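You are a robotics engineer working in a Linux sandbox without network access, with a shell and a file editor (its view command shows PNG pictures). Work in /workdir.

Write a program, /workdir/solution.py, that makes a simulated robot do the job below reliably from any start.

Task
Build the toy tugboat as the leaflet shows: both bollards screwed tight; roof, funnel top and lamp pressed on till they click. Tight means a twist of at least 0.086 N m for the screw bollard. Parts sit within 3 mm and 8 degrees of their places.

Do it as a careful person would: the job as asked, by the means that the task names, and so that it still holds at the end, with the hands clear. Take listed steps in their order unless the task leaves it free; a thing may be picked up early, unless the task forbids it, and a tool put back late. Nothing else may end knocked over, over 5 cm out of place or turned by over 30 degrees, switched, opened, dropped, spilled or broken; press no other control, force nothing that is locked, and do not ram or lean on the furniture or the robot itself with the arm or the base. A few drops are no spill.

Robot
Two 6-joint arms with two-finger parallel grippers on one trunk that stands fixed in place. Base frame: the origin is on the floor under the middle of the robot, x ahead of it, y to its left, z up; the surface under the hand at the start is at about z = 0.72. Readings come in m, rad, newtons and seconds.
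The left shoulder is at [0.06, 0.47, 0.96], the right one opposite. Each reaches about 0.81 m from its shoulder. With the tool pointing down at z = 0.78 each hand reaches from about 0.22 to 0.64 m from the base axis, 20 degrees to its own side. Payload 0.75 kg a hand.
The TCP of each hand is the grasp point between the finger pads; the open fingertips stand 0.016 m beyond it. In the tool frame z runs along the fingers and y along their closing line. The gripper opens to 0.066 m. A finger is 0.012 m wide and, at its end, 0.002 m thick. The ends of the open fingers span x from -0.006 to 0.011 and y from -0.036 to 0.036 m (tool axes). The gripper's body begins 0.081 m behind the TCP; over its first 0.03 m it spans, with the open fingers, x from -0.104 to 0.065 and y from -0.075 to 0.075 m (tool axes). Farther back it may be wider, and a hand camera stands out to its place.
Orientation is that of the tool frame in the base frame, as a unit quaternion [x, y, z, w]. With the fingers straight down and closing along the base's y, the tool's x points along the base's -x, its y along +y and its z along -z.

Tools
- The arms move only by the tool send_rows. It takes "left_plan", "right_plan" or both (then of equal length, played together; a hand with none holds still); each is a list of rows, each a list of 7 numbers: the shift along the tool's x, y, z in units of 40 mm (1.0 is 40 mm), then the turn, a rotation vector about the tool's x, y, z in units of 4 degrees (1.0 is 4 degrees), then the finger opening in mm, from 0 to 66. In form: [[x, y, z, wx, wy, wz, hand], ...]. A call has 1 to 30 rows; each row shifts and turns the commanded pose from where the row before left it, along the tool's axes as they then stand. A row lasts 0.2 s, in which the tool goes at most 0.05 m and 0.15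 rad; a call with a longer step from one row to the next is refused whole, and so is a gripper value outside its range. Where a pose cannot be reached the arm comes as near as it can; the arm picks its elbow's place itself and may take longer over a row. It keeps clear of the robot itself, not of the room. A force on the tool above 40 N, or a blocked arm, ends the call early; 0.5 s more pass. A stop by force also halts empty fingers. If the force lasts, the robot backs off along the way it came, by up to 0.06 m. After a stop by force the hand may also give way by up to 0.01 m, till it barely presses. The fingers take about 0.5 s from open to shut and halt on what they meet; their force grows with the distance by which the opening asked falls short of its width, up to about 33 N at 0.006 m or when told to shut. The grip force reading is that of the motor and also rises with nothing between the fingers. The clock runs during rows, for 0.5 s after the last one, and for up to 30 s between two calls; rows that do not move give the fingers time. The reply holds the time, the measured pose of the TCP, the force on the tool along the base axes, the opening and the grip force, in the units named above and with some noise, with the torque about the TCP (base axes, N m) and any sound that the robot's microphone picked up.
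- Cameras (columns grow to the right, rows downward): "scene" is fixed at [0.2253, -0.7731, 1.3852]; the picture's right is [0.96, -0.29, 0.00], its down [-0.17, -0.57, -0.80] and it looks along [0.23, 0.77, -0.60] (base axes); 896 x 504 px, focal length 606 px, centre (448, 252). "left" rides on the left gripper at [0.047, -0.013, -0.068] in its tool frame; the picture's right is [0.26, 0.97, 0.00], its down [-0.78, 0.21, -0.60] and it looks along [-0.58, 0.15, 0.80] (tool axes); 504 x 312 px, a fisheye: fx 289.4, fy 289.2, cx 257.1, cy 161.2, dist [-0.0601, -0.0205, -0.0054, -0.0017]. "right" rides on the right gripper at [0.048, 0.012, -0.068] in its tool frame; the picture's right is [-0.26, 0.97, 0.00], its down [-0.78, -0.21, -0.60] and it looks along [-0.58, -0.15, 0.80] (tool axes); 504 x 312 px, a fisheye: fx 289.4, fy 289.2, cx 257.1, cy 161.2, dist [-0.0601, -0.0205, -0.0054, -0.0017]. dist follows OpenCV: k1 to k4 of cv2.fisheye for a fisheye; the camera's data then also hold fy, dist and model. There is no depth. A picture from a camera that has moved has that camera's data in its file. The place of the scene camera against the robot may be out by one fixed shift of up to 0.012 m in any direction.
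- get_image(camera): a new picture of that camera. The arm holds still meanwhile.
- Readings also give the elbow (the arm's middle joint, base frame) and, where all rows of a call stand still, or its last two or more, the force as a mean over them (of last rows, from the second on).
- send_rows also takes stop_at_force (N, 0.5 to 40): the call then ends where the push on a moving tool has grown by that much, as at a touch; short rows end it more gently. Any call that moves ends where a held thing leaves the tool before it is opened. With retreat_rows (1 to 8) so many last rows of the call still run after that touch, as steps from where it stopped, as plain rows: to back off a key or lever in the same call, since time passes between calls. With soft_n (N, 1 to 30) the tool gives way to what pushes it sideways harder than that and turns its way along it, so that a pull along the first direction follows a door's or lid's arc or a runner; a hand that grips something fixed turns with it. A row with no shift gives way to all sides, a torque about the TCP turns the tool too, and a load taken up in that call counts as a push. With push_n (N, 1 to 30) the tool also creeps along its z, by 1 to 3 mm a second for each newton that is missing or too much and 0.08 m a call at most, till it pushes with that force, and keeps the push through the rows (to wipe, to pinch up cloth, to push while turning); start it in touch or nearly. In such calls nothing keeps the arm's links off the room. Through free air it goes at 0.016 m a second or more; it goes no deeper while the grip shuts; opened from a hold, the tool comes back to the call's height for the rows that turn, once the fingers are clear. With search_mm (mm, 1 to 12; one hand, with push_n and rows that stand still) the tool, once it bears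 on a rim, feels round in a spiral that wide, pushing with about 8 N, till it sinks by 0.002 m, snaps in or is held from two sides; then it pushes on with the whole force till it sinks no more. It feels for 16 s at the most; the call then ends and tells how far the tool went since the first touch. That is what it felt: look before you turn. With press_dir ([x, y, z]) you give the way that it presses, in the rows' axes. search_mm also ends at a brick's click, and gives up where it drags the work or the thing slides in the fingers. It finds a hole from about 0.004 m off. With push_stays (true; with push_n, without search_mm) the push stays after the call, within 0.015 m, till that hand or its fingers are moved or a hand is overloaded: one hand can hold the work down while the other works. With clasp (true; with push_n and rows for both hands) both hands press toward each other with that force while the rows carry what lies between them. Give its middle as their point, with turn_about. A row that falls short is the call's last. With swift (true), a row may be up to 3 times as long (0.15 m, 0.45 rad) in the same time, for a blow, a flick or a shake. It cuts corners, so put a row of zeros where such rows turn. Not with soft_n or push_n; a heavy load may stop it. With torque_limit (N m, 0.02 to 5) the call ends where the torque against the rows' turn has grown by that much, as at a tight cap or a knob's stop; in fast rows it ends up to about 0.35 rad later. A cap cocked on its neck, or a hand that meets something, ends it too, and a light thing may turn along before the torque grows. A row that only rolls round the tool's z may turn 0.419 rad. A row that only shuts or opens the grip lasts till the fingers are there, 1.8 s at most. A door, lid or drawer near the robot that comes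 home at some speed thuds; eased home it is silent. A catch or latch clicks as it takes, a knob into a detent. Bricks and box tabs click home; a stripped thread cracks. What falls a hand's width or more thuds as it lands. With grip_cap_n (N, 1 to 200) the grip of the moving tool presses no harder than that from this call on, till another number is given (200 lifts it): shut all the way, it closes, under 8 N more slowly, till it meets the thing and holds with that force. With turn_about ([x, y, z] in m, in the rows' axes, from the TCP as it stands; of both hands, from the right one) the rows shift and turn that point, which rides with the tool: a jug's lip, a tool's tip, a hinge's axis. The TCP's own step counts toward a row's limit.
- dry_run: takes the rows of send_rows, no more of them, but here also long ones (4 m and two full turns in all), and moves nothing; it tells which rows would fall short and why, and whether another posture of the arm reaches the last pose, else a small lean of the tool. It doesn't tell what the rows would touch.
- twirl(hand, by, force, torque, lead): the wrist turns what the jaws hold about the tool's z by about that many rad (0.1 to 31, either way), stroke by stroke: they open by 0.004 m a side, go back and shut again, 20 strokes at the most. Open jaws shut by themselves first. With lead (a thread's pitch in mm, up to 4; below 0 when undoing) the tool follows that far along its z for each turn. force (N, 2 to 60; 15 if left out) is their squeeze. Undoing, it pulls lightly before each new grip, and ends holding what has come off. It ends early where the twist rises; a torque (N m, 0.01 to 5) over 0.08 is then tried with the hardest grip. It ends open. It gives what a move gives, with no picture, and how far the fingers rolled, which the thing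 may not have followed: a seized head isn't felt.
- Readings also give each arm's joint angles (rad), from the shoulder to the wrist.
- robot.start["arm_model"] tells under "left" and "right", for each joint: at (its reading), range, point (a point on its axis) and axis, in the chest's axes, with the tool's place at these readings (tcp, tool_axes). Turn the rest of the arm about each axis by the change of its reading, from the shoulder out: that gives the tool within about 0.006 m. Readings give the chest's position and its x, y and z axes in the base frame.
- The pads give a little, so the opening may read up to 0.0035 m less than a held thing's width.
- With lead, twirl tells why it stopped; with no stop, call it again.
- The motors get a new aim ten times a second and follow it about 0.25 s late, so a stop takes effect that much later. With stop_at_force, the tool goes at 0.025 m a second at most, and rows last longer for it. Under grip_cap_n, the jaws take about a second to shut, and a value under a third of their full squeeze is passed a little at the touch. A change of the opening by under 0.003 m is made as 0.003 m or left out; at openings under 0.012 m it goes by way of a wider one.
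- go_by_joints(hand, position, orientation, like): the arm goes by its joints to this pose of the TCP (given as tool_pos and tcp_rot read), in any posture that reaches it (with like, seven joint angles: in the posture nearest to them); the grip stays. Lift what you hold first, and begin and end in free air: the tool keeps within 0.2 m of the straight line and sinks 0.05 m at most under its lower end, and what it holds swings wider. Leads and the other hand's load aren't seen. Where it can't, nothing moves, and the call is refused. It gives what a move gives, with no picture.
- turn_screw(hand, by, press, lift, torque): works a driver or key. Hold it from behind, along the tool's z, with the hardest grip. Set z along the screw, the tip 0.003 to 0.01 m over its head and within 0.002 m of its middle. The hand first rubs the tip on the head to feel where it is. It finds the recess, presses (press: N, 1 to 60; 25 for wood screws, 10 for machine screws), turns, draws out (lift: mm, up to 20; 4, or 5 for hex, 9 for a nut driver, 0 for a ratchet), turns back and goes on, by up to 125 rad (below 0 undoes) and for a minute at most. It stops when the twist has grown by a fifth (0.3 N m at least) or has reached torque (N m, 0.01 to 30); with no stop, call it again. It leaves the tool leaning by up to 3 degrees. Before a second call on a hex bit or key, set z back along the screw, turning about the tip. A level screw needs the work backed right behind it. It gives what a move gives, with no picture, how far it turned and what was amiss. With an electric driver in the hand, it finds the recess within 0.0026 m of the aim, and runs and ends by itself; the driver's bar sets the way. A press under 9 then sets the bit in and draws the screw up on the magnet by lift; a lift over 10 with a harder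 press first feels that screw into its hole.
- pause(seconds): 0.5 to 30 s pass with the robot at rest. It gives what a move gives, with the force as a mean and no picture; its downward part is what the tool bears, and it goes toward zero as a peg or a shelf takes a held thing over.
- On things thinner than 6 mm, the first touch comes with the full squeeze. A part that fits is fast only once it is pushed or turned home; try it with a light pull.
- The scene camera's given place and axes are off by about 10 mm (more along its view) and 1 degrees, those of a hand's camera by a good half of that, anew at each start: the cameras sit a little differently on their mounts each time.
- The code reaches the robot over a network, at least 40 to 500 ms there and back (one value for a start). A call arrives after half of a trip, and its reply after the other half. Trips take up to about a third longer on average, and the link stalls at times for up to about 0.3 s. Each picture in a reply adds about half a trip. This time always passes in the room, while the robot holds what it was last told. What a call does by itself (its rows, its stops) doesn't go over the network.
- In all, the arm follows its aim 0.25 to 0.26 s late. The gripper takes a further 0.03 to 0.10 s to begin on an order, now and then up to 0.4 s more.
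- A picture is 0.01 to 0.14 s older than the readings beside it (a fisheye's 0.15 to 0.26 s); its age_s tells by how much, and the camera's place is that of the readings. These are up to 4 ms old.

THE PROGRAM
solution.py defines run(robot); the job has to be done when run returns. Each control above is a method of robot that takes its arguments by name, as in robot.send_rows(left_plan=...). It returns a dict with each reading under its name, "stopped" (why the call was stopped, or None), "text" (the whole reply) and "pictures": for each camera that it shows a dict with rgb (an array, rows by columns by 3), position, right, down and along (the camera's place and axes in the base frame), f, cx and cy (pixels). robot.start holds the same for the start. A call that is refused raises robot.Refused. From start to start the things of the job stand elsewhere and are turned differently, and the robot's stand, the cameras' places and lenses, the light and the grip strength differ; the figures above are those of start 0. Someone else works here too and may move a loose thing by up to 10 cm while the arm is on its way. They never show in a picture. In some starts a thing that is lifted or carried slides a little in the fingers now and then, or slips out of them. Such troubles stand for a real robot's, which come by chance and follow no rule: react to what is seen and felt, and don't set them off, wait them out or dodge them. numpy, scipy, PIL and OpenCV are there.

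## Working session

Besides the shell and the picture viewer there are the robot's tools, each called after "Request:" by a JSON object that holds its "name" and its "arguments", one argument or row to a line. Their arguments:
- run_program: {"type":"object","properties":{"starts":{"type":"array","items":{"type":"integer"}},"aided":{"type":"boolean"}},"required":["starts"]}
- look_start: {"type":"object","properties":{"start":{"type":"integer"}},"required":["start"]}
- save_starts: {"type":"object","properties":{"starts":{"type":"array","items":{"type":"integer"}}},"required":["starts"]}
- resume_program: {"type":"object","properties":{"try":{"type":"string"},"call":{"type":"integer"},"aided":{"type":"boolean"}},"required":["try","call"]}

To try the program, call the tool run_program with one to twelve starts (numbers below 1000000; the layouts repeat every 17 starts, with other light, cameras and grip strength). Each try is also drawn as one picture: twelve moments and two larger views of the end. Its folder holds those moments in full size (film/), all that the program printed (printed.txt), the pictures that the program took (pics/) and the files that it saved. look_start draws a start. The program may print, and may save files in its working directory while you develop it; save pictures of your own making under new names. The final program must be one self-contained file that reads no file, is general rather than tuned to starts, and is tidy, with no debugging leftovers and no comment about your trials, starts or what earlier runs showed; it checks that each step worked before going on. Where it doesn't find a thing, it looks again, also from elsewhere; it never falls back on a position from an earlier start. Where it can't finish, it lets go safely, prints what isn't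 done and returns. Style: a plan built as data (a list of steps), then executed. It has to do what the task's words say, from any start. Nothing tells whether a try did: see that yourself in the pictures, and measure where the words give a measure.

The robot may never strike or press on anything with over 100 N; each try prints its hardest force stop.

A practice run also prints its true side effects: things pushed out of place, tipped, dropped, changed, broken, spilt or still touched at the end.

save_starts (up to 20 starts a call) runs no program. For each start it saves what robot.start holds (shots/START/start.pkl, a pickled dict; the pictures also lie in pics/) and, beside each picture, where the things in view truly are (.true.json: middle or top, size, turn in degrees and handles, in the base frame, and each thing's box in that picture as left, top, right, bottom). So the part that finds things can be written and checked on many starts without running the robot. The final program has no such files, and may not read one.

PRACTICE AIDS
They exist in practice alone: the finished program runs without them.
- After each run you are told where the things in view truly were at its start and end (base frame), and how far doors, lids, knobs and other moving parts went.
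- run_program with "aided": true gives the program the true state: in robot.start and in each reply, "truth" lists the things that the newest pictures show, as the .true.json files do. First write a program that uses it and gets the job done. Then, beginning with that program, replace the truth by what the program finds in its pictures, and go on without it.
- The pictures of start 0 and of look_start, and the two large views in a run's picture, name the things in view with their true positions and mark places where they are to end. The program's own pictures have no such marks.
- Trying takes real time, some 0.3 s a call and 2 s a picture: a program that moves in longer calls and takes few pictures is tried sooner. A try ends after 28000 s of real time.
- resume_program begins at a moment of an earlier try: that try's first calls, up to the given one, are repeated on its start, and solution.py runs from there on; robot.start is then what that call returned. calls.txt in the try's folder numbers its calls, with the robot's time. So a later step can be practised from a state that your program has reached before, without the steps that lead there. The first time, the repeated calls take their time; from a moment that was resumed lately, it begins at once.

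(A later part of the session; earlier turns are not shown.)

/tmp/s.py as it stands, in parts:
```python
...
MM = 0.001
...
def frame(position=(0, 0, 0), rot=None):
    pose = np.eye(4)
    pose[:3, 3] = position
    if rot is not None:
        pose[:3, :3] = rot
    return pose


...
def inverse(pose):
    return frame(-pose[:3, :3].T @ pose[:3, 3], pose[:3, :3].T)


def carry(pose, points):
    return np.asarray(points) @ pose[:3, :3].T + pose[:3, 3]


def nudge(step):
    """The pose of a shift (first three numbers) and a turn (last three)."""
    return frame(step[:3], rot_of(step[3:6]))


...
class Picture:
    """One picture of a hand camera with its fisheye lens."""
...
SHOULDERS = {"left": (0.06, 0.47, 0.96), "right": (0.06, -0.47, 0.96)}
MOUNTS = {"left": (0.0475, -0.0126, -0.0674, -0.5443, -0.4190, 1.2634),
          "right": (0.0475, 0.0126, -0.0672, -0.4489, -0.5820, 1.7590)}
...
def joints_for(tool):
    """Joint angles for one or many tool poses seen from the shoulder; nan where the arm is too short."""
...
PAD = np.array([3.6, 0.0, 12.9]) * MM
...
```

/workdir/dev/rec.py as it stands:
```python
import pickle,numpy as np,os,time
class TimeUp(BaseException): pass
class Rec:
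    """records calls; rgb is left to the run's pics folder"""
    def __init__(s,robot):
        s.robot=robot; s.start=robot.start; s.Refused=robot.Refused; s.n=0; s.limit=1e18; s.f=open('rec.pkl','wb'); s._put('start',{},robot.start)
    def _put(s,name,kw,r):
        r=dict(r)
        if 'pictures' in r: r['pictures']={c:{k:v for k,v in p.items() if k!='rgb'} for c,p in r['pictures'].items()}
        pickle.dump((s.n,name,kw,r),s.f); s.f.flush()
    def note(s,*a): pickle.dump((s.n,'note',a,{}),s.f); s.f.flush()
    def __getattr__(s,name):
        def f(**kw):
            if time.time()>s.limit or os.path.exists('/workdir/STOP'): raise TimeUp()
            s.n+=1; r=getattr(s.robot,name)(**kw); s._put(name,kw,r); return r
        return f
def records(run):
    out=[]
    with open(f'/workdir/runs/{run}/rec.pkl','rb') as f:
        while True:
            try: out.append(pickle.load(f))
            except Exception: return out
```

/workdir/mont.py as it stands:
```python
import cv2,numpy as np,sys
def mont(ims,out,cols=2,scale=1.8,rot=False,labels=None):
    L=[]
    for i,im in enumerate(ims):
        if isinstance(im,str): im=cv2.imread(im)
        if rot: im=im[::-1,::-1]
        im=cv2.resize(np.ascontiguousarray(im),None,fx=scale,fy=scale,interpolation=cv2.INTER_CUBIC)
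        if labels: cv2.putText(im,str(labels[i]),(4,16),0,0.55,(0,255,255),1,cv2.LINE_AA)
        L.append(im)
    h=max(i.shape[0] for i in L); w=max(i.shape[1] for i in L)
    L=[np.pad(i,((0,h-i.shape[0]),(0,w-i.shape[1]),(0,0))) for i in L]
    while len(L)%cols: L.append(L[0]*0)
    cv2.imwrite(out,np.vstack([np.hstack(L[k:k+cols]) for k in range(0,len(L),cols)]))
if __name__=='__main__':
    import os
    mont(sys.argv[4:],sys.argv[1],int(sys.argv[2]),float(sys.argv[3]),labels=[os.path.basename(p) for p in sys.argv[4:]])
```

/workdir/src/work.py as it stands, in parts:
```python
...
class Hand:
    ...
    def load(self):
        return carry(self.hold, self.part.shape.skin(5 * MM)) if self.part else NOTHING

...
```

Request:
{"name": "run_program", "arguments": {
  "starts": [110,111,112,113,114,115,116,117,118,119]
}}

```text
start 110: the program ran to its end; ended at 2004 s after 977 calls; force stops 0; side effects: none; picture: runs/044_start110/film.png
truly, at the start (base frame, m): ballast weight middle [0.36, 0.244, 0.738], turned 27.0 degrees; ballast weight middle [0.547, 0.149, 0.738], turned 167.0 degrees; toy tug deck middle [0.355, -0.065, 0.737], turned -89.0 degrees; toy tug cabin middle [0.569, -0.323, 0.771], turned -65.0 degrees; wheelhouse middle [0.485, -0.27, 0.746], turned -88.0 degrees; red funnel ring middle [0.405, -0.255, 0.735], turned -86.0 degrees; white funnel ring middle [0.405, -0.379, 0.735], turned -89.0 degrees; red funnel ring middle [0.602, -0.212, 0.735], turned 152.0 degrees; toy mast middle [0.325, -0.292, 0.761], turned -83.0 degrees; pennant middle [0.386, -0.332, 0.737], turned -179.0 degrees; life ring middle [0.282, 0.278, 0.733], turned -165.0 degrees; toy barrel middle [0.343, 0.198, 0.742], turned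 61.0 degrees; life ring middle [0.297, 0.135, 0.733], turned -35.0 degrees; toy barrel middle [0.479, 0.142, 0.742], turned -20.0 degrees; paddle wheel middle [0.575, 0.215, 0.751], turned -89.0 degrees; screw bollard middle [0.288, 0.21, 0.738], turned 57.0 degrees
truly, at the end (base frame, m): toy tug deck middle [0.51, -0.077, 0.781], turned -91.0 degrees; toy tug cabin middle [0.509, -0.077, 0.821], turned -91.0 degrees; wheelhouse middle [0.509, -0.105, 0.832], turned -91.0 degrees; red funnel ring middle [0.51, -0.051, 0.849], turned 7.0 degrees; white funnel ring middle [0.51, -0.052, 0.835], turned 44.0 degrees; red funnel ring middle [0.51, -0.052, 0.821], turned 137.0 degrees; toy mast middle [0.509, -0.105, 0.89], turned -147.0 degrees; pennant middle [0.51, -0.092, 0.892], turned -92.0 degrees; life ring middle [0.476, -0.001, 0.783], turned 59.0 degrees; toy barrel middle [0.537, -0.148, 0.792], turned -41.0 degrees; life ring middle [0.546, -0.002, 0.783], turned -69.0 degrees; toy barrel middle [0.479, -0.147, 0.792], turned -102.0 degrees; paddle wheel middle [0.513, 0.088, 0.764], turned -90.0 degrees; screw bollard middle [0.508, -0.181, 0.788], turned 84.0 degrees; screw bollard middle [0.511, 0.033, 0.788], turned 27.0 degrees; wheelhouse roof middle [0.509, -0.105, 0.857], turned -91.0 degrees
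The tugboat is built.

start 111: the program ran to its end; ended at 1763 s after 982 calls; force stops 0; side effects: none; picture: runs/044_start111/film.png
truly, at the start (base frame, m): ballast weight middle [0.485, 0.345, 0.738], turned -84.0 degrees; ballast weight middle [0.388, 0.292, 0.738], turned -60.0 degrees; toy tug deck middle [0.355, 0.035, 0.737], turned -89.0 degrees; toy tug cabin middle [0.575, -0.177, 0.771], turned 2.0 degrees; wheelhouse middle [0.485, -0.17, 0.746], turned -88.0 degrees; red funnel ring middle [0.369, -0.176, 0.735], turned -112.0 degrees; white funnel ring middle [0.556, -0.26, 0.735], turned -56.0 degrees; red funnel ring middle [0.615, -0.099, 0.735], turned -7.0 degrees; toy mast middle [0.325, -0.192, 0.761], turned -83.0 degrees; pennant middle [0.623, -0.274, 0.737], turned -155.0 degrees; life ring middle [0.589, 0.374, 0.733], turned -103.0 degrees; toy barrel middle [0.547, 0.226, 0.742], turned 28.0 degrees; life ring middle [0.33, 0.277, 0.733], turned -83.0 degrees; toy barrel middle [0.324, 0.197, 0.742], turned 66.0 degrees; paddle wheel middle [0.575, 0.315, 0.751], turned -89.0 degrees; screw bollard middle [0.363, 0.348, 0.738], turned -126.0 degrees
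truly, at the end (base frame, m): toy tug deck middle [0.511, 0.021, 0.781], turned -91.0 degrees; toy tug cabin middle [0.511, 0.021, 0.821], turned -90.0 degrees; wheelhouse middle [0.511, -0.006, 0.832], turned -90.0 degrees; red funnel ring middle [0.511, 0.047, 0.849], turned 149.0 degrees; white funnel ring middle [0.511, 0.047, 0.835], turned -84.0 degrees; red funnel ring middle [0.511, 0.047, 0.821], turned -15.0 degrees; toy mast middle [0.512, -0.006, 0.89], turned -126.0 degrees; pennant middle [0.511, 0.006, 0.892], turned -87.0 degrees; life ring middle [0.547, 0.096, 0.783], turned -75.0 degrees; toy barrel middle [0.481, -0.049, 0.792], turned 55.0 degrees; life ring middle [0.477, 0.097, 0.783], turned -59.0 degrees; toy barrel middle [0.539, -0.05, 0.792], turned -3.0 degrees; paddle wheel middle [0.513, 0.187, 0.764], turned -90.0 degrees; screw bollard middle [0.51, -0.083, 0.788], turned 41.0 degrees; screw bollard middle [0.512, 0.131, 0.788], turned 147.0 degrees; wheelhouse roof middle [0.511, -0.006, 0.857], turned -90.0 degrees
cabin: the right arm cannot follow its line
The tugboat is built.

start 112: the program ran to its end; ended at 1694 s after 923 calls; force stops 0; side effects: none; picture: runs/044_start112/film.png
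truly, at the start (base frame, m): ballast weight middle [0.529, 0.327, 0.738], turned -29.0 degrees; ballast weight middle [0.505, 0.247, 0.738], turned 137.0 degrees; toy tug deck middle [0.355, -0.015, 0.737], turned -89.0 degrees; toy tug cabin middle [0.594, -0.317, 0.771], turned -179.0 degrees; wheelhouse middle [0.498, -0.233, 0.746], turned 177.0 degrees; red funnel ring middle [0.358, -0.339, 0.735], turned -160.0 degrees; white funnel ring middle [0.302, -0.335, 0.735], turned -101.0 degrees; red funnel ring middle [0.35, -0.19, 0.735], turned -86.0 degrees; toy mast middle [0.325, -0.242, 0.761], turned -83.0 degrees; pennant middle [0.607, -0.215, 0.737], turned -107.0 degrees; life ring middle [0.318, 0.302, 0.733], turned 19.0 degrees; toy barrel middle [0.343, 0.185, 0.742], turned -160.0 degrees; life ring middle [0.314, 0.241, 0.733], turned 145.0 degrees; toy barrel middle [0.415, 0.152, 0.742], turned 10.0 degrees; paddle wheel middle [0.584, 0.201, 0.751], turned -162.0 degrees; screw bollard middle [0.42, 0.32, 0.738], turned -117.0 degrees
truly, at the end (base frame, m): toy tug deck middle [0.509, -0.027, 0.781], turned -91.0 degrees; toy tug cabin middle [0.509, -0.026, 0.821], turned -90.0 degrees; wheelhouse middle [0.509, -0.053, 0.832], turned -90.0 degrees; red funnel ring middle [0.509, 0.0, 0.849], turned 142.0 degrees; white funnel ring middle [0.509, 0.0, 0.835], turned 164.0 degrees; red funnel ring middle [0.509, -0.001, 0.821], turned 19.0 degrees; toy mast middle [0.509, -0.053, 0.89], turned 11.0 degrees; pennant middle [0.51, -0.042, 0.892], turned -91.0 degrees; life ring middle [0.476, 0.049, 0.783], turned -101.0 degrees; toy barrel middle [0.538, -0.098, 0.792], turned -166.0 degrees; life ring middle [0.545, 0.049, 0.783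], turned -132.0 degrees; toy barrel middle [0.48, -0.097, 0.792], turned -64.0 degrees; paddle wheel middle [0.513, 0.137, 0.764], turned 89.0 degrees; screw bollard middle [0.511, 0.082, 0.788], turned -79.0 degrees; screw bollard middle [0.508, -0.132, 0.788], turned -102.0 degrees; wheelhouse roof middle [0.509, -0.053, 0.857], turned -90.0 degrees
The tugboat is built.

start 113: the program ran to its end; ended at 2118 s after 1085 calls; force stops 0; side effects: none; picture: runs/044_start113/film.png
truly, at the start (base frame, m): ballast weight middle [0.367, 0.206, 0.738], turned -95.0 degrees; ballast weight middle [0.578, 0.1, 0.738], turned 26.0 degrees; toy tug deck middle [0.355, -0.115, 0.737], turned -89.0 degrees; toy tug cabin middle [0.589, -0.344, 0.771], turned -143.0 degrees; wheelhouse middle [0.616, -0.15, 0.746], turned 96.0 degrees; red funnel ring middle [0.405, -0.305, 0.735], turned -86.0 degrees; white funnel ring middle [0.381, -0.377, 0.735], turned 148.0 degrees; red funnel ring middle [0.485, -0.323, 0.735], turned 24.0 degrees; toy mast middle [0.325, -0.342, 0.761], turned -83.0 degrees; pennant middle [0.455, -0.438, 0.737], turned -170.0 degrees; life ring middle [0.317, 0.19, 0.733], turned 34.0 degrees; toy barrel middle [0.448, 0.075, 0.742], turned -6.0 degrees; life ring middle [0.501, 0.128, 0.733], turned 56.0 degrees; toy barrel middle [0.358, 0.057, 0.742], turned -173.0 degrees; paddle wheel middle [0.575, 0.165, 0.751], turned -89.0 degrees; screw bollard middle [0.41, 0.195, 0.738], turned -93.0 degrees
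truly, at the end (base frame, m): toy tug deck middle [0.512, -0.125, 0.781], turned -91.0 degrees; toy tug cabin middle [0.513, -0.125, 0.821], turned -91.0 degrees; wheelhouse middle [0.513, -0.152, 0.832], turned -91.0 degrees; red funnel ring middle [0.513, -0.099, 0.849], turned 34.0 degrees; white funnel ring middle [0.513, -0.099, 0.835], turned 56.0 degrees; red funnel ring middle [0.514, -0.099, 0.821], turned 93.0 degrees; toy mast middle [0.513, -0.152, 0.89], turned -9.0 degrees; pennant middle [0.514, -0.14, 0.892], turned -94.0 degrees; life ring middle [0.479, -0.049, 0.783], turned 103.0 degrees; toy barrel middle [0.483, -0.195, 0.792], turned -61.0 degrees; life ring middle [0.548, -0.05, 0.783], turned -6.0 degrees; toy barrel middle [0.541, -0.197, 0.792], turned -159.0 degrees; paddle wheel middle [0.514, 0.039, 0.764], turned -90.0 degrees; screw bollard middle [0.511, -0.231, 0.788], turned -155.0 degrees; screw bollard middle [0.513, -0.017, 0.788], turned 55.0 degrees; wheelhouse roof middle [0.513, -0.152, 0.858], turned 89.0 degrees
The tugboat is built.

start 114: the program ran to its end; ended at 2672 s after 1330 calls; force stops 0; side effects: none; picture: runs/044_start114/film.png
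truly, at the start (base frame, m): ballast weight middle [0.583, 0.328, 0.738], turned 35.0 degrees; ballast weight middle [0.597, 0.194, 0.738], turned 165.0 degrees; toy tug deck middle [0.405, -0.015, 0.737], turned -89.0 degrees; toy tug cabin middle [0.66, -0.298, 0.771], turned 9.0 degrees; wheelhouse middle [0.377, -0.192, 0.746], turned 6.0 degrees; red funnel ring middle [0.437, -0.22, 0.735], turned -82.0 degrees; white funnel ring middle [0.455, -0.329, 0.735], turned -89.0 degrees; red funnel ring middle [0.455, -0.267, 0.735], turned -95.0 degrees; toy mast middle [0.375, -0.242, 0.761], turned -83.0 degrees; pennant middle [0.378, -0.288, 0.737], turned 0.0 degrees; life ring middle [0.393, 0.318, 0.733], turned -174.0 degrees; toy barrel middle [0.55, 0.18, 0.742], turned 100.0 degrees; life ring middle [0.35, 0.262, 0.733], turned -70.0 degrees; toy barrel middle [0.474, 0.167, 0.742], turned 50.0 degrees; paddle wheel middle [0.41, 0.174, 0.751], turned -176.0 degrees; screw bollard middle [0.512, 0.3, 0.738], turned -44.0 degrees
truly, at the end (base frame, m): toy tug deck middle [0.558, -0.029, 0.781], turned -91.0 degrees; toy tug cabin middle [0.559, -0.029, 0.821], turned -91.0 degrees; wheelhouse middle [0.371, -0.228, 0.755], turned 93.0 degrees; red funnel ring middle [0.56, -0.003, 0.849], turned -153.0 degrees; white funnel ring middle [0.56, -0.003, 0.835], turned -136.0 degrees; red funnel ring middle [0.56, -0.003, 0.821], turned -133.0 degrees; toy mast middle [0.373, -0.278, 0.743], turned -17.0 degrees; pennant middle [0.377, -0.288, 0.736], turned 0.0 degrees; life ring middle [0.594, 0.046, 0.783], turned -108.0 degrees; toy barrel middle [0.529, -0.1, 0.792], turned 130.0 degrees; life ring middle [0.525, 0.047, 0.783], turned -106.0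 degrees; toy barrel middle [0.586, -0.1, 0.792], turned 10.0 degrees; paddle wheel middle [0.399, 0.249, 0.751], turned -176.0 degrees; screw bollard middle [0.558, -0.133, 0.788], turned -136.0 degrees; screw bollard middle [0.56, 0.081, 0.788], turned 78.0 degrees; wheelhouse roof middle [0.372, -0.25, 0.769], turned 94.0 degrees
funnel top: the funnel top is not where it was
funnel top: the finger did not get down to the funnel top
funnel top: the finger did not get down to the funnel top
funnel top: the finger did not get down to the funnel top
mast: the mast is not where it was
mast: the fingers did not close on the mast
mast: the mast is not where it was
mast: the fingers did not close on the mast
mast: there is no way to grip the mast
mast: the right arm was stopped: right hand out of reach, approached as far as the arm can
mast: the mast is not where it was
Giving up: mast keeps going wrong.
Not done: mast, pennant, lamp, paddle wheel.

start 115: the program ran to its end; ended at 2217 s after 1187 calls; force stops 0; side effects: none; picture: runs/044_start115/film.png
truly, at the start (base frame, m): ballast weight middle [0.489, 0.375, 0.738], turned -11.0 degrees; ballast weight middle [0.472, 0.231, 0.738], turned 66.0 degrees; toy tug deck middle [0.305, 0.035, 0.737], turned -89.0 degrees; toy tug cabin middle [0.552, -0.291, 0.771], turned 138.0 degrees; wheelhouse middle [0.418, -0.18, 0.746], turned -27.0 degrees; red funnel ring middle [0.233, -0.224, 0.735], turned 18.0 degrees; white funnel ring middle [0.313, -0.298, 0.735], turned 10.0 degrees; red funnel ring middle [0.565, 0.004, 0.735], turned 50.0 degrees; toy mast middle [0.275, -0.192, 0.761], turned -83.0 degrees; pennant middle [0.262, -0.288, 0.737], turned -119.0 degrees; life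 ring middle [0.369, 0.355, 0.733], turned -171.0 degrees; toy barrel middle [0.316, 0.22, 0.742], turned -58.0 degrees; life ring middle [0.261, 0.293, 0.733], turned 92.0 degrees; toy barrel middle [0.365, 0.231, 0.742], turned -18.0 degrees; paddle wheel middle [0.525, 0.315, 0.751], turned -89.0 degrees; screw bollard middle [0.421, 0.37, 0.738], turned 111.0 degrees
truly, at the end (base frame, m): toy tug deck middle [0.461, 0.023, 0.781], turned -91.0 degrees; toy tug cabin middle [0.461, 0.023, 0.821], turned -91.0 degrees; wheelhouse middle [0.462, -0.003, 0.832], turned 89.0 degrees; red funnel ring middle [0.462, 0.049, 0.821], turned -120.0 degrees; white funnel ring middle [0.462, 0.049, 0.835], turned 114.0 degrees; red funnel ring middle [0.462, 0.049, 0.849], turned 89.0 degrees; toy mast middle [0.462, -0.003, 0.89], turned -180.0 degrees; pennant middle [0.462, 0.009, 0.892], turned -86.0 degrees; life ring middle [0.497, 0.098, 0.783], turned 104.0 degrees; toy barrel middle [0.431, -0.048, 0.792], turned -169.0 degrees; life ring middle [0.427, 0.099, 0.783], turned 90.0 degrees; toy barrel middle [0.489, -0.048, 0.792], turned -102.0 degrees; paddle wheel middle [0.463, 0.189, 0.764], turned -91.0 degrees; screw bollard middle [0.459, -0.082, 0.788], turned -16.0 degrees; screw bollard middle [0.462, 0.132, 0.788], turned -101.0 degrees; wheelhouse roof middle [0.462, -0.003, 0.858], turned -91.0 degrees
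lamp: the lamp did not go in
The tugboat is built.

start 116: the program ran to its end; ended at 2302 s after 1346 calls; force stops 0; side effects: none; picture: runs/044_start116/film.png
truly, at the start (base frame, m): ballast weight middle [0.555, 0.26, 0.738], turned -155.0 degrees; ballast weight middle [0.615, 0.146, 0.738], turned -102.0 degrees; toy tug deck middle [0.405, -0.065, 0.737], turned -89.0 degrees; toy tug cabin middle [0.625, -0.33, 0.771], turned -88.0 degrees; wheelhouse middle [0.535, -0.27, 0.746], turned -88.0 degrees; red funnel ring middle [0.455, -0.255, 0.735], turned -86.0 degrees; white funnel ring middle [0.455, -0.379, 0.735], turned -89.0 degrees; red funnel ring middle [0.431, -0.317, 0.735], turned 100.0 degrees; toy mast middle [0.375, -0.292, 0.761], turned -83.0 degrees; pennant middle [0.367, -0.333, 0.737], turned 84.0 degrees; life ring middle [0.38, 0.245, 0.733], turned -91.0 degrees; toy barrel middle [0.44, 0.125, 0.742], turned 111.0 degrees; life ring middle [0.363, 0.182, 0.733], turned 92.0 degrees; toy barrel middle [0.565, 0.164, 0.742], turned 17.0 degrees; paddle wheel middle [0.625, 0.215, 0.751], turned -89.0 degrees; screw bollard middle [0.437, 0.259, 0.738], turned 39.0 degrees
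truly, at the end (base frame, m): toy tug deck middle [0.559, -0.078, 0.781], turned -90.0 degrees; toy tug cabin middle [0.56, -0.078, 0.821], turned -90.0 degrees; wheelhouse middle [0.56, -0.105, 0.832], turned -90.0 degrees; red funnel ring middle [0.559, -0.052, 0.821], turned -3.0 degrees; white funnel ring middle [0.56, -0.053, 0.835], turned 20.0 degrees; red funnel ring middle [0.56, -0.053, 0.849], turned 44.0 degrees; toy mast middle [0.561, -0.105, 0.89], turned 37.0 degrees; pennant middle [0.565, -0.094, 0.892], turned -109.0 degrees; life ring middle [0.525, -0.003, 0.783], turned 180.0 degrees; toy barrel middle [0.588, -0.15, 0.792], turned 47.0 degrees; life ring middle [0.594, -0.003, 0.783], turned 153.0 degrees; toy barrel middle [0.531, -0.149, 0.792], turned -28.0 degrees; paddle wheel middle [0.559, 0.087, 0.764], turned -90.0 degrees; screw bollard middle [0.559, -0.183, 0.788], turned -36.0 degrees; screw bollard middle [0.559, 0.031, 0.788], turned -138.0 degrees; wheelhouse roof middle [0.56, -0.105, 0.858], turned -90.0 degrees
deck: the deck is not where it was
lamp: the lamp did not go in
lamp: something is in the way of the lamp
lamp: the lamp is not where it was
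The tugboat is built.

start 117: the program ran to its end; ended at 2138 s after 991 calls; force stops 0; side effects: none; picture: runs/044_start117/film.png
truly, at the start (base frame, m): ballast weight middle [0.55, 0.322, 0.738], turned -166.0 degrees; ballast weight middle [0.407, 0.245, 0.738], turned 120.0 degrees; toy tug deck middle [0.305, -0.015, 0.737], turned -89.0 degrees; toy tug cabin middle [0.494, -0.349, 0.771], turned -120.0 degrees; wheelhouse middle [0.447, -0.205, 0.746], turned 61.0 degrees; red funnel ring middle [0.256, -0.322, 0.735], turned -162.0 degrees; white funnel ring middle [0.367, -0.347, 0.735], turned -133.0 degrees; red funnel ring middle [0.549, 0.001, 0.735], turned 110.0 degrees; toy mast middle [0.275, -0.242, 0.761], turned -83.0 degrees; pennant middle [0.361, -0.279, 0.737], turned -66.0 degrees; life ring middle [0.319, 0.316, 0.733], turned 165.0 degrees; toy barrel middle [0.427, 0.197, 0.742], turned 118.0 degrees; life ring middle [0.262, 0.216, 0.733], turned 175.0 degrees; toy barrel middle [0.378, 0.196, 0.742], turned 76.0 degrees; paddle wheel middle [0.525, 0.265, 0.751], turned -89.0 degrees; screw bollard middle [0.385, 0.313, 0.738], turned -92.0 degrees
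truly, at the end (base frame, m): toy tug deck middle [0.46, -0.027, 0.781], turned -91.0 degrees; toy tug cabin middle [0.46, -0.027, 0.821], turned -91.0 degrees; wheelhouse middle [0.46, -0.054, 0.832], turned 89.0 degrees; red funnel ring middle [0.46, -0.002, 0.849], turned 7.0 degrees; white funnel ring middle [0.46, -0.002, 0.835], turned 150.0 degrees; red funnel ring middle [0.46, -0.002, 0.821], turned 60.0 degrees; toy mast middle [0.46, -0.054, 0.89], turned 22.0 degrees; pennant middle [0.46, -0.041, 0.892], turned -92.0 degrees; life ring middle [0.427, 0.05, 0.783], turned -164.0 degrees; toy barrel middle [0.487, -0.099, 0.792], turned 156.0 degrees; life ring middle [0.497, 0.048, 0.783], turned 48.0 degrees; toy barrel middle [0.43, -0.097, 0.792], turned -18.0 degrees; paddle wheel middle [0.463, 0.137, 0.764], turned -91.0 degrees; screw bollard middle [0.462, 0.082, 0.788], turned -122.0 degrees; screw bollard middle [0.458, -0.132, 0.788], turned 149.0 degrees; wheelhouse roof middle [0.46, -0.054, 0.857], turned 89.0 degrees
clearing the way: the red funnel ring cannot be placed as it is held
The tugboat is built.

start 118: the program ran to its end; ended at 1895 s after 963 calls; force stops 0; side effects: none; picture: runs/044_start118/film.png
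truly, at the start (base frame, m): ballast weight middle [0.61, 0.374, 0.738], turned -38.0 degrees; ballast weight middle [0.455, 0.238, 0.738], turned -154.0 degrees; toy tug deck middle [0.355, 0.035, 0.737], turned -89.0 degrees; toy tug cabin middle [0.575, -0.23, 0.771], turned -88.0 degrees; wheelhouse middle [0.485, -0.17, 0.746], turned -88.0 degrees; red funnel ring middle [0.609, -0.025, 0.735], turned 11.0 degrees; white funnel ring middle [0.394, -0.168, 0.735], turned 168.0 degrees; red funnel ring middle [0.405, -0.217, 0.735], turned -95.0 degrees; toy mast middle [0.325, -0.192, 0.761], turned -83.0 degrees; pennant middle [0.328, -0.238, 0.737], turned 0.0 degrees; life ring middle [0.33, 0.345, 0.733], turned -91.0 degrees; toy barrel middle [0.449, 0.319, 0.742], turned -101.0 degrees; life ring middle [0.33, 0.277, 0.733], turned -83.0 degrees; toy barrel middle [0.408, 0.306, 0.742], turned -166.0 degrees; paddle wheel middle [0.582, 0.265, 0.751], turned 27.0 degrees; screw bollard middle [0.52, 0.378, 0.738], turned -60.0 degrees
truly, at the end (base frame, m): toy tug deck middle [0.509, 0.023, 0.781], turned -92.0 degrees; toy tug cabin middle [0.509, 0.022, 0.821], turned -92.0 degrees; wheelhouse middle [0.508, -0.004, 0.832], turned -92.0 degrees; red funnel ring middle [0.509, 0.048, 0.849], turned -59.0 degrees; white funnel ring middle [0.509, 0.048, 0.835], turned -104.0 degrees; red funnel ring middle [0.509, 0.048, 0.821], turned -143.0 degrees; toy mast middle [0.508, -0.004, 0.89], turned -14.0 degrees; pennant middle [0.508, 0.008, 0.892], turned -93.0 degrees; life ring middle [0.477, 0.1, 0.783], turned -168.0 degrees; toy barrel middle [0.536, -0.049, 0.792], turned -59.0 degrees; life ring middle [0.547, 0.097, 0.783], turned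 22.0 degrees; toy barrel middle [0.479, -0.047, 0.792], turned -120.0 degrees; paddle wheel middle [0.513, 0.188, 0.764], turned -91.0 degrees; screw bollard middle [0.512, 0.132, 0.788], turned -95.0 degrees; screw bollard middle [0.507, -0.081, 0.788], turned 48.0 degrees; wheelhouse roof middle [0.508, -0.004, 0.857], turned -92.0 degrees
aft ballast weight: the left arm was stopped: stopped in row 4 (left hand): the held thing left the tool; the commanded pose is now the measured one
The tugboat is built.

start 119: the program ran to its end; ended at 2623 s after 1339 calls; force stops 0; side effects: none; picture: runs/044_start119/film.png
truly, at the start (base frame, m): ballast weight middle [0.657, 0.278, 0.738], turned -46.0 degrees; ballast weight middle [0.437, 0.101, 0.738], turned 76.0 degrees; toy tug deck middle [0.405, -0.065, 0.737], turned -89.0 degrees; toy tug cabin middle [0.643, -0.291, 0.771], turned 94.0 degrees; wheelhouse middle [0.535, -0.27, 0.746], turned -88.0 degrees; red funnel ring middle [0.399, -0.253, 0.735], turned 101.0 degrees; white funnel ring middle [0.462, -0.255, 0.735], turned 86.0 degrees; red funnel ring middle [0.614, -0.373, 0.735], turned -7.0 degrees; toy mast middle [0.375, -0.292, 0.761], turned -83.0 degrees; pennant middle [0.365, -0.332, 0.737], turned 140.0 degrees; life ring middle [0.408, 0.252, 0.733], turned -85.0 degrees; toy barrel middle [0.519, 0.124, 0.742], turned -102.0 degrees; life ring middle [0.47, 0.157, 0.733], turned 39.0 degrees; toy barrel middle [0.37, 0.118, 0.742], turned -95.0 degrees; paddle wheel middle [0.61, 0.18, 0.751], turned -76.0 degrees; screw bollard middle [0.475, 0.266, 0.738], turned 16.0 degrees
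truly, at the end (base frame, m): toy tug deck middle [0.56, -0.076, 0.781], turned -89.0 degrees; toy tug cabin middle [0.561, -0.076, 0.821], turned -89.0 degrees; wheelhouse middle [0.561, -0.102, 0.832], turned -89.0 degrees; red funnel ring middle [0.561, -0.05, 0.849], turned -148.0 degrees; white funnel ring middle [0.561, -0.05, 0.835], turned 165.0 degrees; red funnel ring middle [0.56, -0.05, 0.821], turned 66.0 degrees; toy mast middle [0.561, -0.102, 0.89], turned 1.0 degrees; pennant middle [0.562, -0.09, 0.892], turned -95.0 degrees; life ring middle [0.524, -0.001, 0.783], turned -25.0 degrees; toy barrel middle [0.533, -0.147, 0.792], turned -125.0 degrees; life ring middle [0.594, 0.0, 0.783], turned 90.0 degrees; toy barrel middle [0.59, -0.146, 0.792], turned -119.0 degrees; paddle wheel middle [0.558, 0.088, 0.764], turned -89.0 degrees; screw bollard middle [0.563, -0.182, 0.788], turned -53.0 degrees; screw bollard middle [0.559, 0.032, 0.788], turned 49.0 degrees; wheelhouse roof middle [0.561, -0.102, 0.858], turned -88.0 degrees
lamp: the lamp did not go in
The tugboat is built.
```

View /workdir/runs/044_start114/film.png

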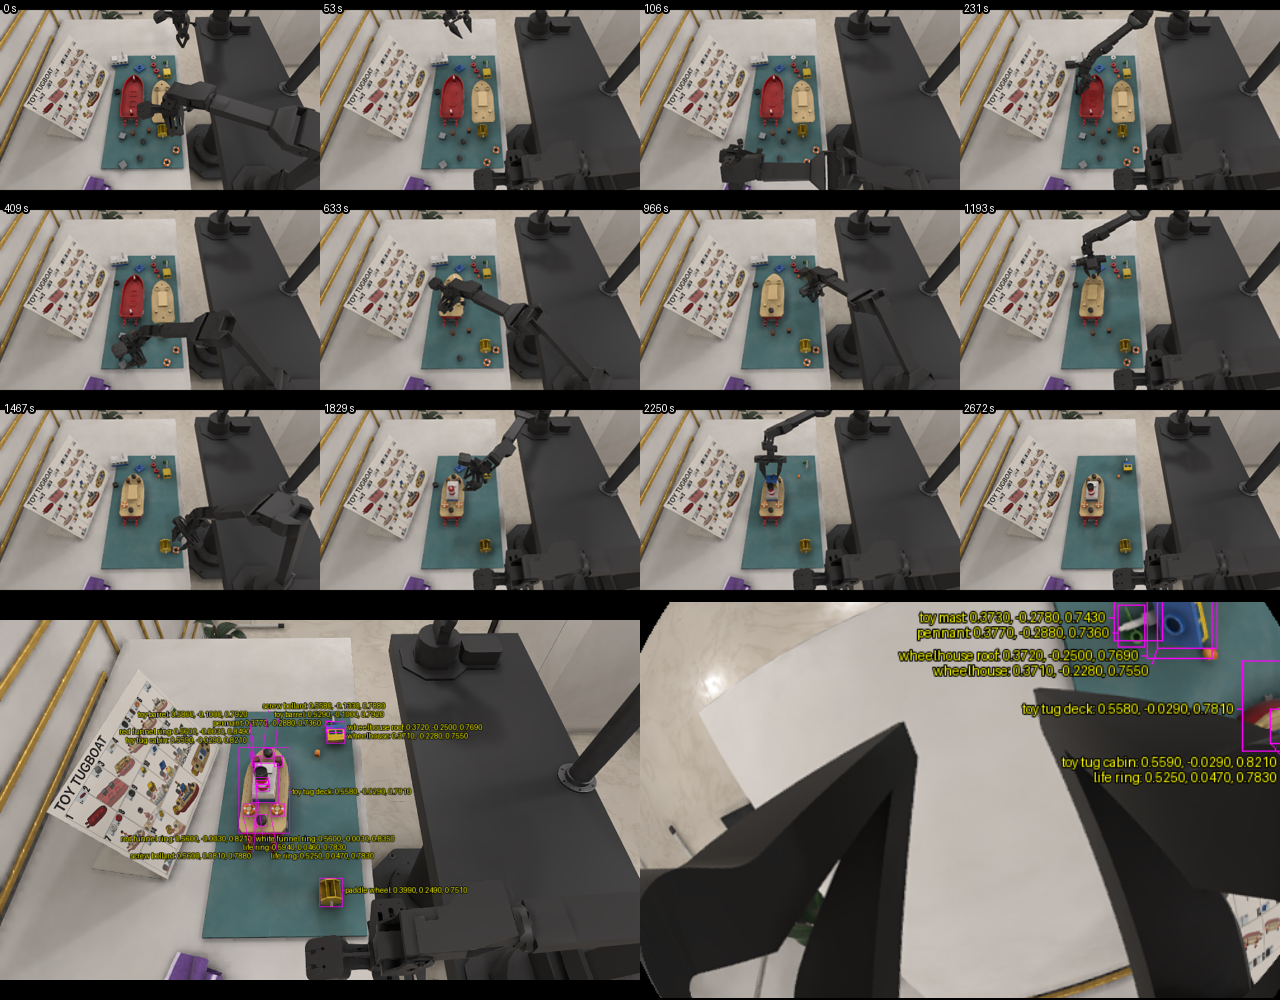

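```bash
cd /workdir; ls runs/044_start114 runs/044_start114/film; ls runs/044_start114/pics | grep png | sort -n | tr '\n' ' '; head -5 runs/044_start114/calls.txt; tail -5 runs/044_start114/calls.txt; cat runs/044_start114/printed.txt
```

```text
runs/044_start114:
calls.txt
film
film.png
pics
printed.txt
solution.py

runs/044_start114/film:
00_0s.png
01_53s.png
02_106s.png
03_231s.png
04_409s.png
05_633s.png
06_966s.png
07_1193s.png
08_1467s.png
09_1829s.png
10_2250s.png
11_2672s.png
000_left.png 000_right.png 000_scene.png 006_right.png 010_right.png 013_right.png 017_right.png 021_right.png 025_right.png 028_right.png 032_right.png 036_right.png 040_right.png 043_right.png 047_right.png 054_left.png 058_left.png 061_left.png 065_left.png 069_left.png 073_left.png 076_left.png 080_left.png 084_left.png 088_left.png 091_left.png 095_left.png 102_right.png 117_right.png 121_right.png 124_right.png 128_right.png 142_right.png 146_right.png 149_right.png 154_right.png 173_right.png 176_right.png 179_right.png 184_right.png 200_right.png 203_right.png 207_right.png 212_left.png 218_left.png 222_left.png 224_left.png 234_left.png 237_left.png 242_left.png 247_left.png 249_left.png 257_left.png 263_right.png 270_right.png 274_right.png 276_right.png 286_right.png 294_left.png 298_left.png 301_left.png 307_right.png 312_right.png 317_right.png 319_right.png 334_right.png 339_left.png 344_left.png 348_left.png 350_left.png 362_left.png 365_left.png 525_left.png 529_left.png 534_left.png 538_left.png 540_left.png 548_left.png 553_right.png 558_right.png 562_right.png 564_right.png 573_right.png 577_right.png 695_right.png 700_left.png 706_left.png 710_left.png 712_left.png 719_left.png 724_right.png 732_right.png 736_right.png 738_right.png 748_right.png 753_left.png 759_left.png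 763_left.png 765_left.png 777_left.png 781_left.png 786_left.png 790_left.png 792_left.png 807_left.png 811_left.png 815_left.png 821_left.png 825_left.png 827_left.png 838_left.png 844_right.png 850_right.png 855_right.png 857_right.png 864_right.png 867_right.png 873_right.png 878_right.png 880_right.png 894_right.png 898_right.png 904_right.png 908_right.png 910_right.png 920_right.png 935_right.png 938_right.png 943_right.png 947_right.png 950_right.png 966_right.png 969_right.png 974_right.png 978_right.png 980_right.png 997_right.png 1001_right.png 1005_right.png 1012_right.png 1015_right.png 1018_right.png 1021_right.png 1030_right.png 1041_right.png 1050_right.png 1071_right.png 1074_right.png 1077_right.png 1080_right.png 1085_right.png 1090_right.png 1092_right.png 1100_right.png 1104_right.png 1110_right.png 1114_right.png 1116_right.png 1131_right.png 1135_right.png 1140_right.png 1144_right.png 1146_right.png 1155_right.png 1165_right.png 1168_right.png 1174_right.png 1178_right.png 1180_right.png 1195_right.png 1199_right.png 1206_right.png 1209_right.png 1212_right.png 1215_right.png 1218_right.png 1221_right.png 1224_right.png 1227_right.png 1230_right.png 1233_right.png 1236_right.png 1239_right.png 1242_right.png 1246_right.png 1249_right.png 1252_right.png 1255_right.png 1258_right.png 1261_right.png 1274_right.png 1277_right.png 1280_right.png 1283_right.png 1286_right.png 1289_right.png 1292_right.png 1295_right.png 1298_right.png 1301_right.png 1304_right.png 1307_right.png 1311_right.png 1318_right.png 1321_right.png 1324_right.png 1327_right.png 1330_right.png 1333_right.png 1336_right.png 1352_right.png 1355_right.png 1358_right.png 1361_right.png 1364_right.png 1367_right.png 1371_right.png 1381_left.png 1384_left.png 1387_left.png 1392_right.png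 1 0.9 s go_by_joints
2 3.6 s send_rows
3 4.5 s go_by_joints
4 6.6 s send_rows
5 6.8 s get_image
1326 2663.6 s send_rows
1327 2664.6 s go_by_joints
1328 2669.3 s send_rows
1329 2670.3 s go_by_joints
1330 2671.8 s send_rows
funnel top: the funnel top is not where it was
funnel top: the finger did not get down to the funnel top
funnel top: the finger did not get down to the funnel top
funnel top: the finger did not get down to the funnel top
mast: the mast is not where it was
mast: the fingers did not close on the mast
mast: the mast is not where it was
mast: the fingers did not close on the mast
mast: there is no way to grip the mast
mast: the right arm was stopped: right hand out of reach, approached as far as the arm can
mast: the mast is not where it was
Giving up: mast keeps going wrong.
Not done: mast, pennant, lamp, paddle wheel.
```

```bash
cd /workdir; P=runs/044_start114/pics; python3 mont.py v/a.png 4 1.0 $P/{1110,1116,1131,1135,1140,1144,1146,1155,1165,1168,1174,1178,1180,1195,1199,1206,1209,1212,1215,1246}_right.png; python3 mont.py v/b.png 4 1.0 $P/{1005,1012,1015,1018,1021,1030,1041,1050,1071,1074,1077,1080,1085,1090,1092,1100,935,938,943,947}_right.png
```

```text
(no output)
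```

View /workdir/v/a.png

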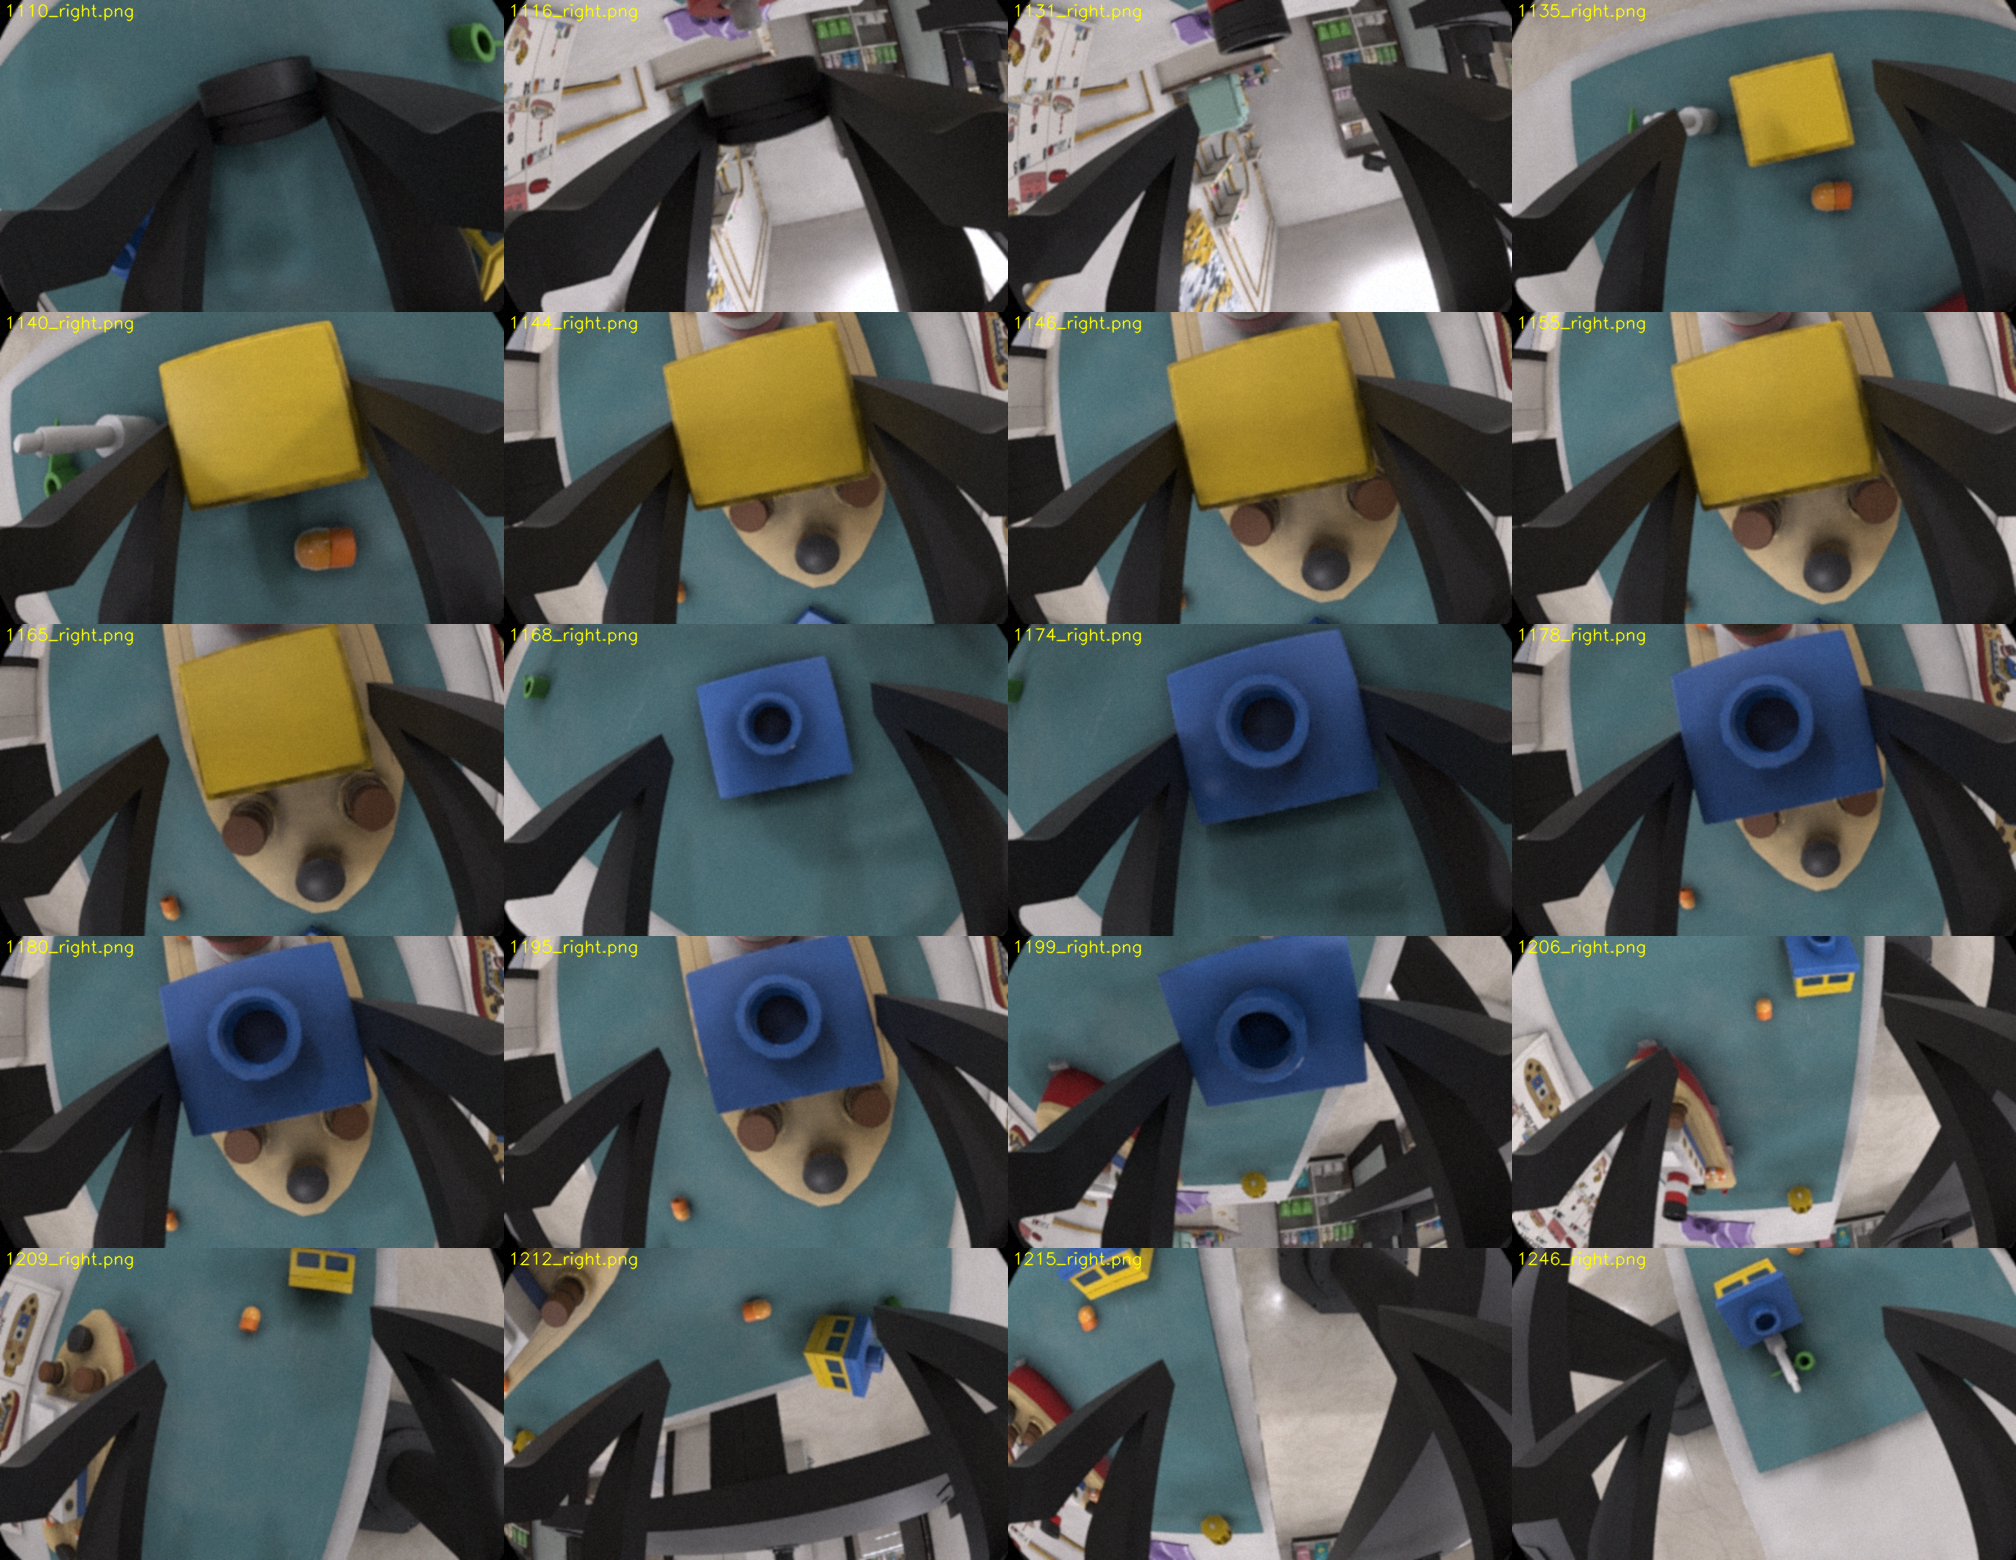

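```bash
cd /workdir; cat > dev/t92.py <<'E'
from harness import *
import json,glob
run=sys.argv[1]
for n in sys.argv[2:]:
    f=glob.glob(f'/workdir/runs/{run}/pics/{int(n):03d}_*.png')[0]; side='right' if 'right' in f else 'left'
    d=json.load(open(f[:-4]+'.json')); d['rgb']=cv2.imread(f)[...,::-1]; p=Picture(d)
    tool=p.given@inverse(nudge(np.array(MOUNTS[side]))); q=joints_for(inverse(frame(SHOULDERS[side]))@tool)
    print(n,side,'pad',(carry(tool,PAD)/MM).round(1),'tilt',np.degrees(np.arctan2(-tool[2,0],-tool[2,2])).round(),'z',tool[:3,2].round(2),'q',q.round(2))
E
cd dev; python3 t92.py 044_start114 1114 1116 1131 1144 1146 1155 1165 1168 1174 1178 1180 1195 1199 1206; sed -n 1085,1145p ../runs/044_start114/calls.txt | tr '\n' ';'
```

```text
1114 right pad [542.4 -30.7 876.2] tilt 66.0 z [-0.06  0.91 -0.41] q [ 0.46  0.95  1.03  1.3   1.07 -1.85]
1116 right pad [545.5   7.2 866.4] tilt 66.0 z [-0.06  0.91 -0.41] q [ 0.52  1.05  0.86  1.28  1.03 -1.76]
1131 right pad [541.  -35.1 878.6] tilt 66.0 z [-0.08  0.91 -0.41] q [ 0.46  0.94  1.04  1.29  1.08 -1.82]
1144 right pad [558.5 -57.  851.9] tilt -25.0 z [-0.01  0.42 -0.91] q [0.57 1.1  0.47 0.38 1.35 2.07]
1146 right pad [557.  -54.  836.7] tilt -25.0 z [-0.03  0.42 -0.91] q [0.57 1.16 0.4  0.39 1.38 2.07]
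1155 right pad [557.9 -52.7 837.6] tilt -25.0 z [-0.02  0.42 -0.91] q [0.57 1.14 0.44 0.38 1.35 2.06]
1165 right pad [555.5 -55.9 831.9] tilt -24.0 z [-0.04  0.4  -0.92] q [0.57 1.18 0.38 0.37 1.4  2.08]
1168 right pad [ 535.9 -247.9  758.6] tilt -27.0 z [-0.36  0.27 -0.89] q [0.29 1.1  0.79 0.37 1.55 0.98]
1174 right pad [ 533.3 -247.   727.9] tilt -26.0 z [-0.36  0.26 -0.9 ] q [0.29 1.14 0.81 0.36 1.48 0.96]
1178 right pad [556.1 -55.5 870.2] tilt -25.0 z [ 0.02  0.42 -0.91] q [0.58 1.03 0.55 0.36 1.32 2.06]
1180 right pad [557.5 -52.7 856.3] tilt -25.0 z [ 0.02  0.42 -0.91] q [0.58 1.05 0.55 0.36 1.29 2.05]
1195 right pad [553.  -57.3 849. ] tilt -23.0 z [-0.02  0.39 -0.92] q [0.58 1.1  0.46 0.34 1.38 2.09]
1199 right pad [ 381.1 -253.8  803.7] tilt 22.0 z [-0.12  0.35 -0.93] q [ 0.4   0.37  2.    0.53  0.82 -1.9 ]
1206 right pad [ 417.9 -273.5  917.3] tilt 5.0 z [-0.02  0.08 -1.  ] q [ 0.47  0.23  1.71  0.09  1.19 -1.35]
1085 2182.9 s send_rows;1086 2184.6 s send_rows;1087 2186.2 s send_rows;1088 2188.2 s send_rows;1089 2191.7 s send_rows;1090 2195.2 s send_rows;1091 2197.0 s send_rows;1092 2197.2 s get_image;1093 2201.3 s send_rows;1094 2203.0 s send_rows;1095 2206.5 s send_rows;1096 2210.0 s send_rows;1097 2211.7 s send_rows;1098 2213.4 s send_rows;1099 2214.5 s send_rows;1100 2215.6 s send_rows;1101 2217.6 s send_rows;1102 2217.8 s get_image;1103 2219.9 s go_by_joints;1104 2225.4 s send_rows;1105 2225.6 s get_image;1106 2227.7 s send_rows;1107 2229.5 s send_rows;1108 2231.2 s send_rows;1109 2232.9 s send_rows;1110 2234.5 s send_rows;1111 2234.7 s get_image;1112 2236.5 s send_rows;1113 2237.5 s go_by_joints;1114 2241.0 s send_rows;1115 2241.2 s get_image;1116 2244.2 s send_rows;1117 2244.4 s get_image;1118 2246.4 s send_rows;1119 2248.1 s send_rows;1120 2249.8 s send_rows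;1121 2251.6 s send_rows;1122 2255.0 s send_rows;1123 2256.8 s send_rows;1124 2258.3 s send_rows;1125 2259.8 s send_rows;1126 2261.3 s send_rows;1127 2262.8 s send_rows;1128 2263.9 s send_rows;1129 2265.0 s send_rows;1130 2267.0 s send_rows;1131 2267.1 s get_image;1132 2269.2 s go_by_joints;1133 2276.1 s send_rows;1134 2278.4 s send_rows;1135 2278.6 s get_image;1136 2280.0 s send_rows;1137 2281.0 s go_by_joints;1138 2282.7 s send_rows;1139 2283.7 s go_by_joints;1140 2285.8 s send_rows;1141 2286.9 s send_rows;1142 2287.1 s get_image;1143 2288.3 s go_by_joints;1144 2291.4 s send_rows;1145 2291.6 s get_image;
```

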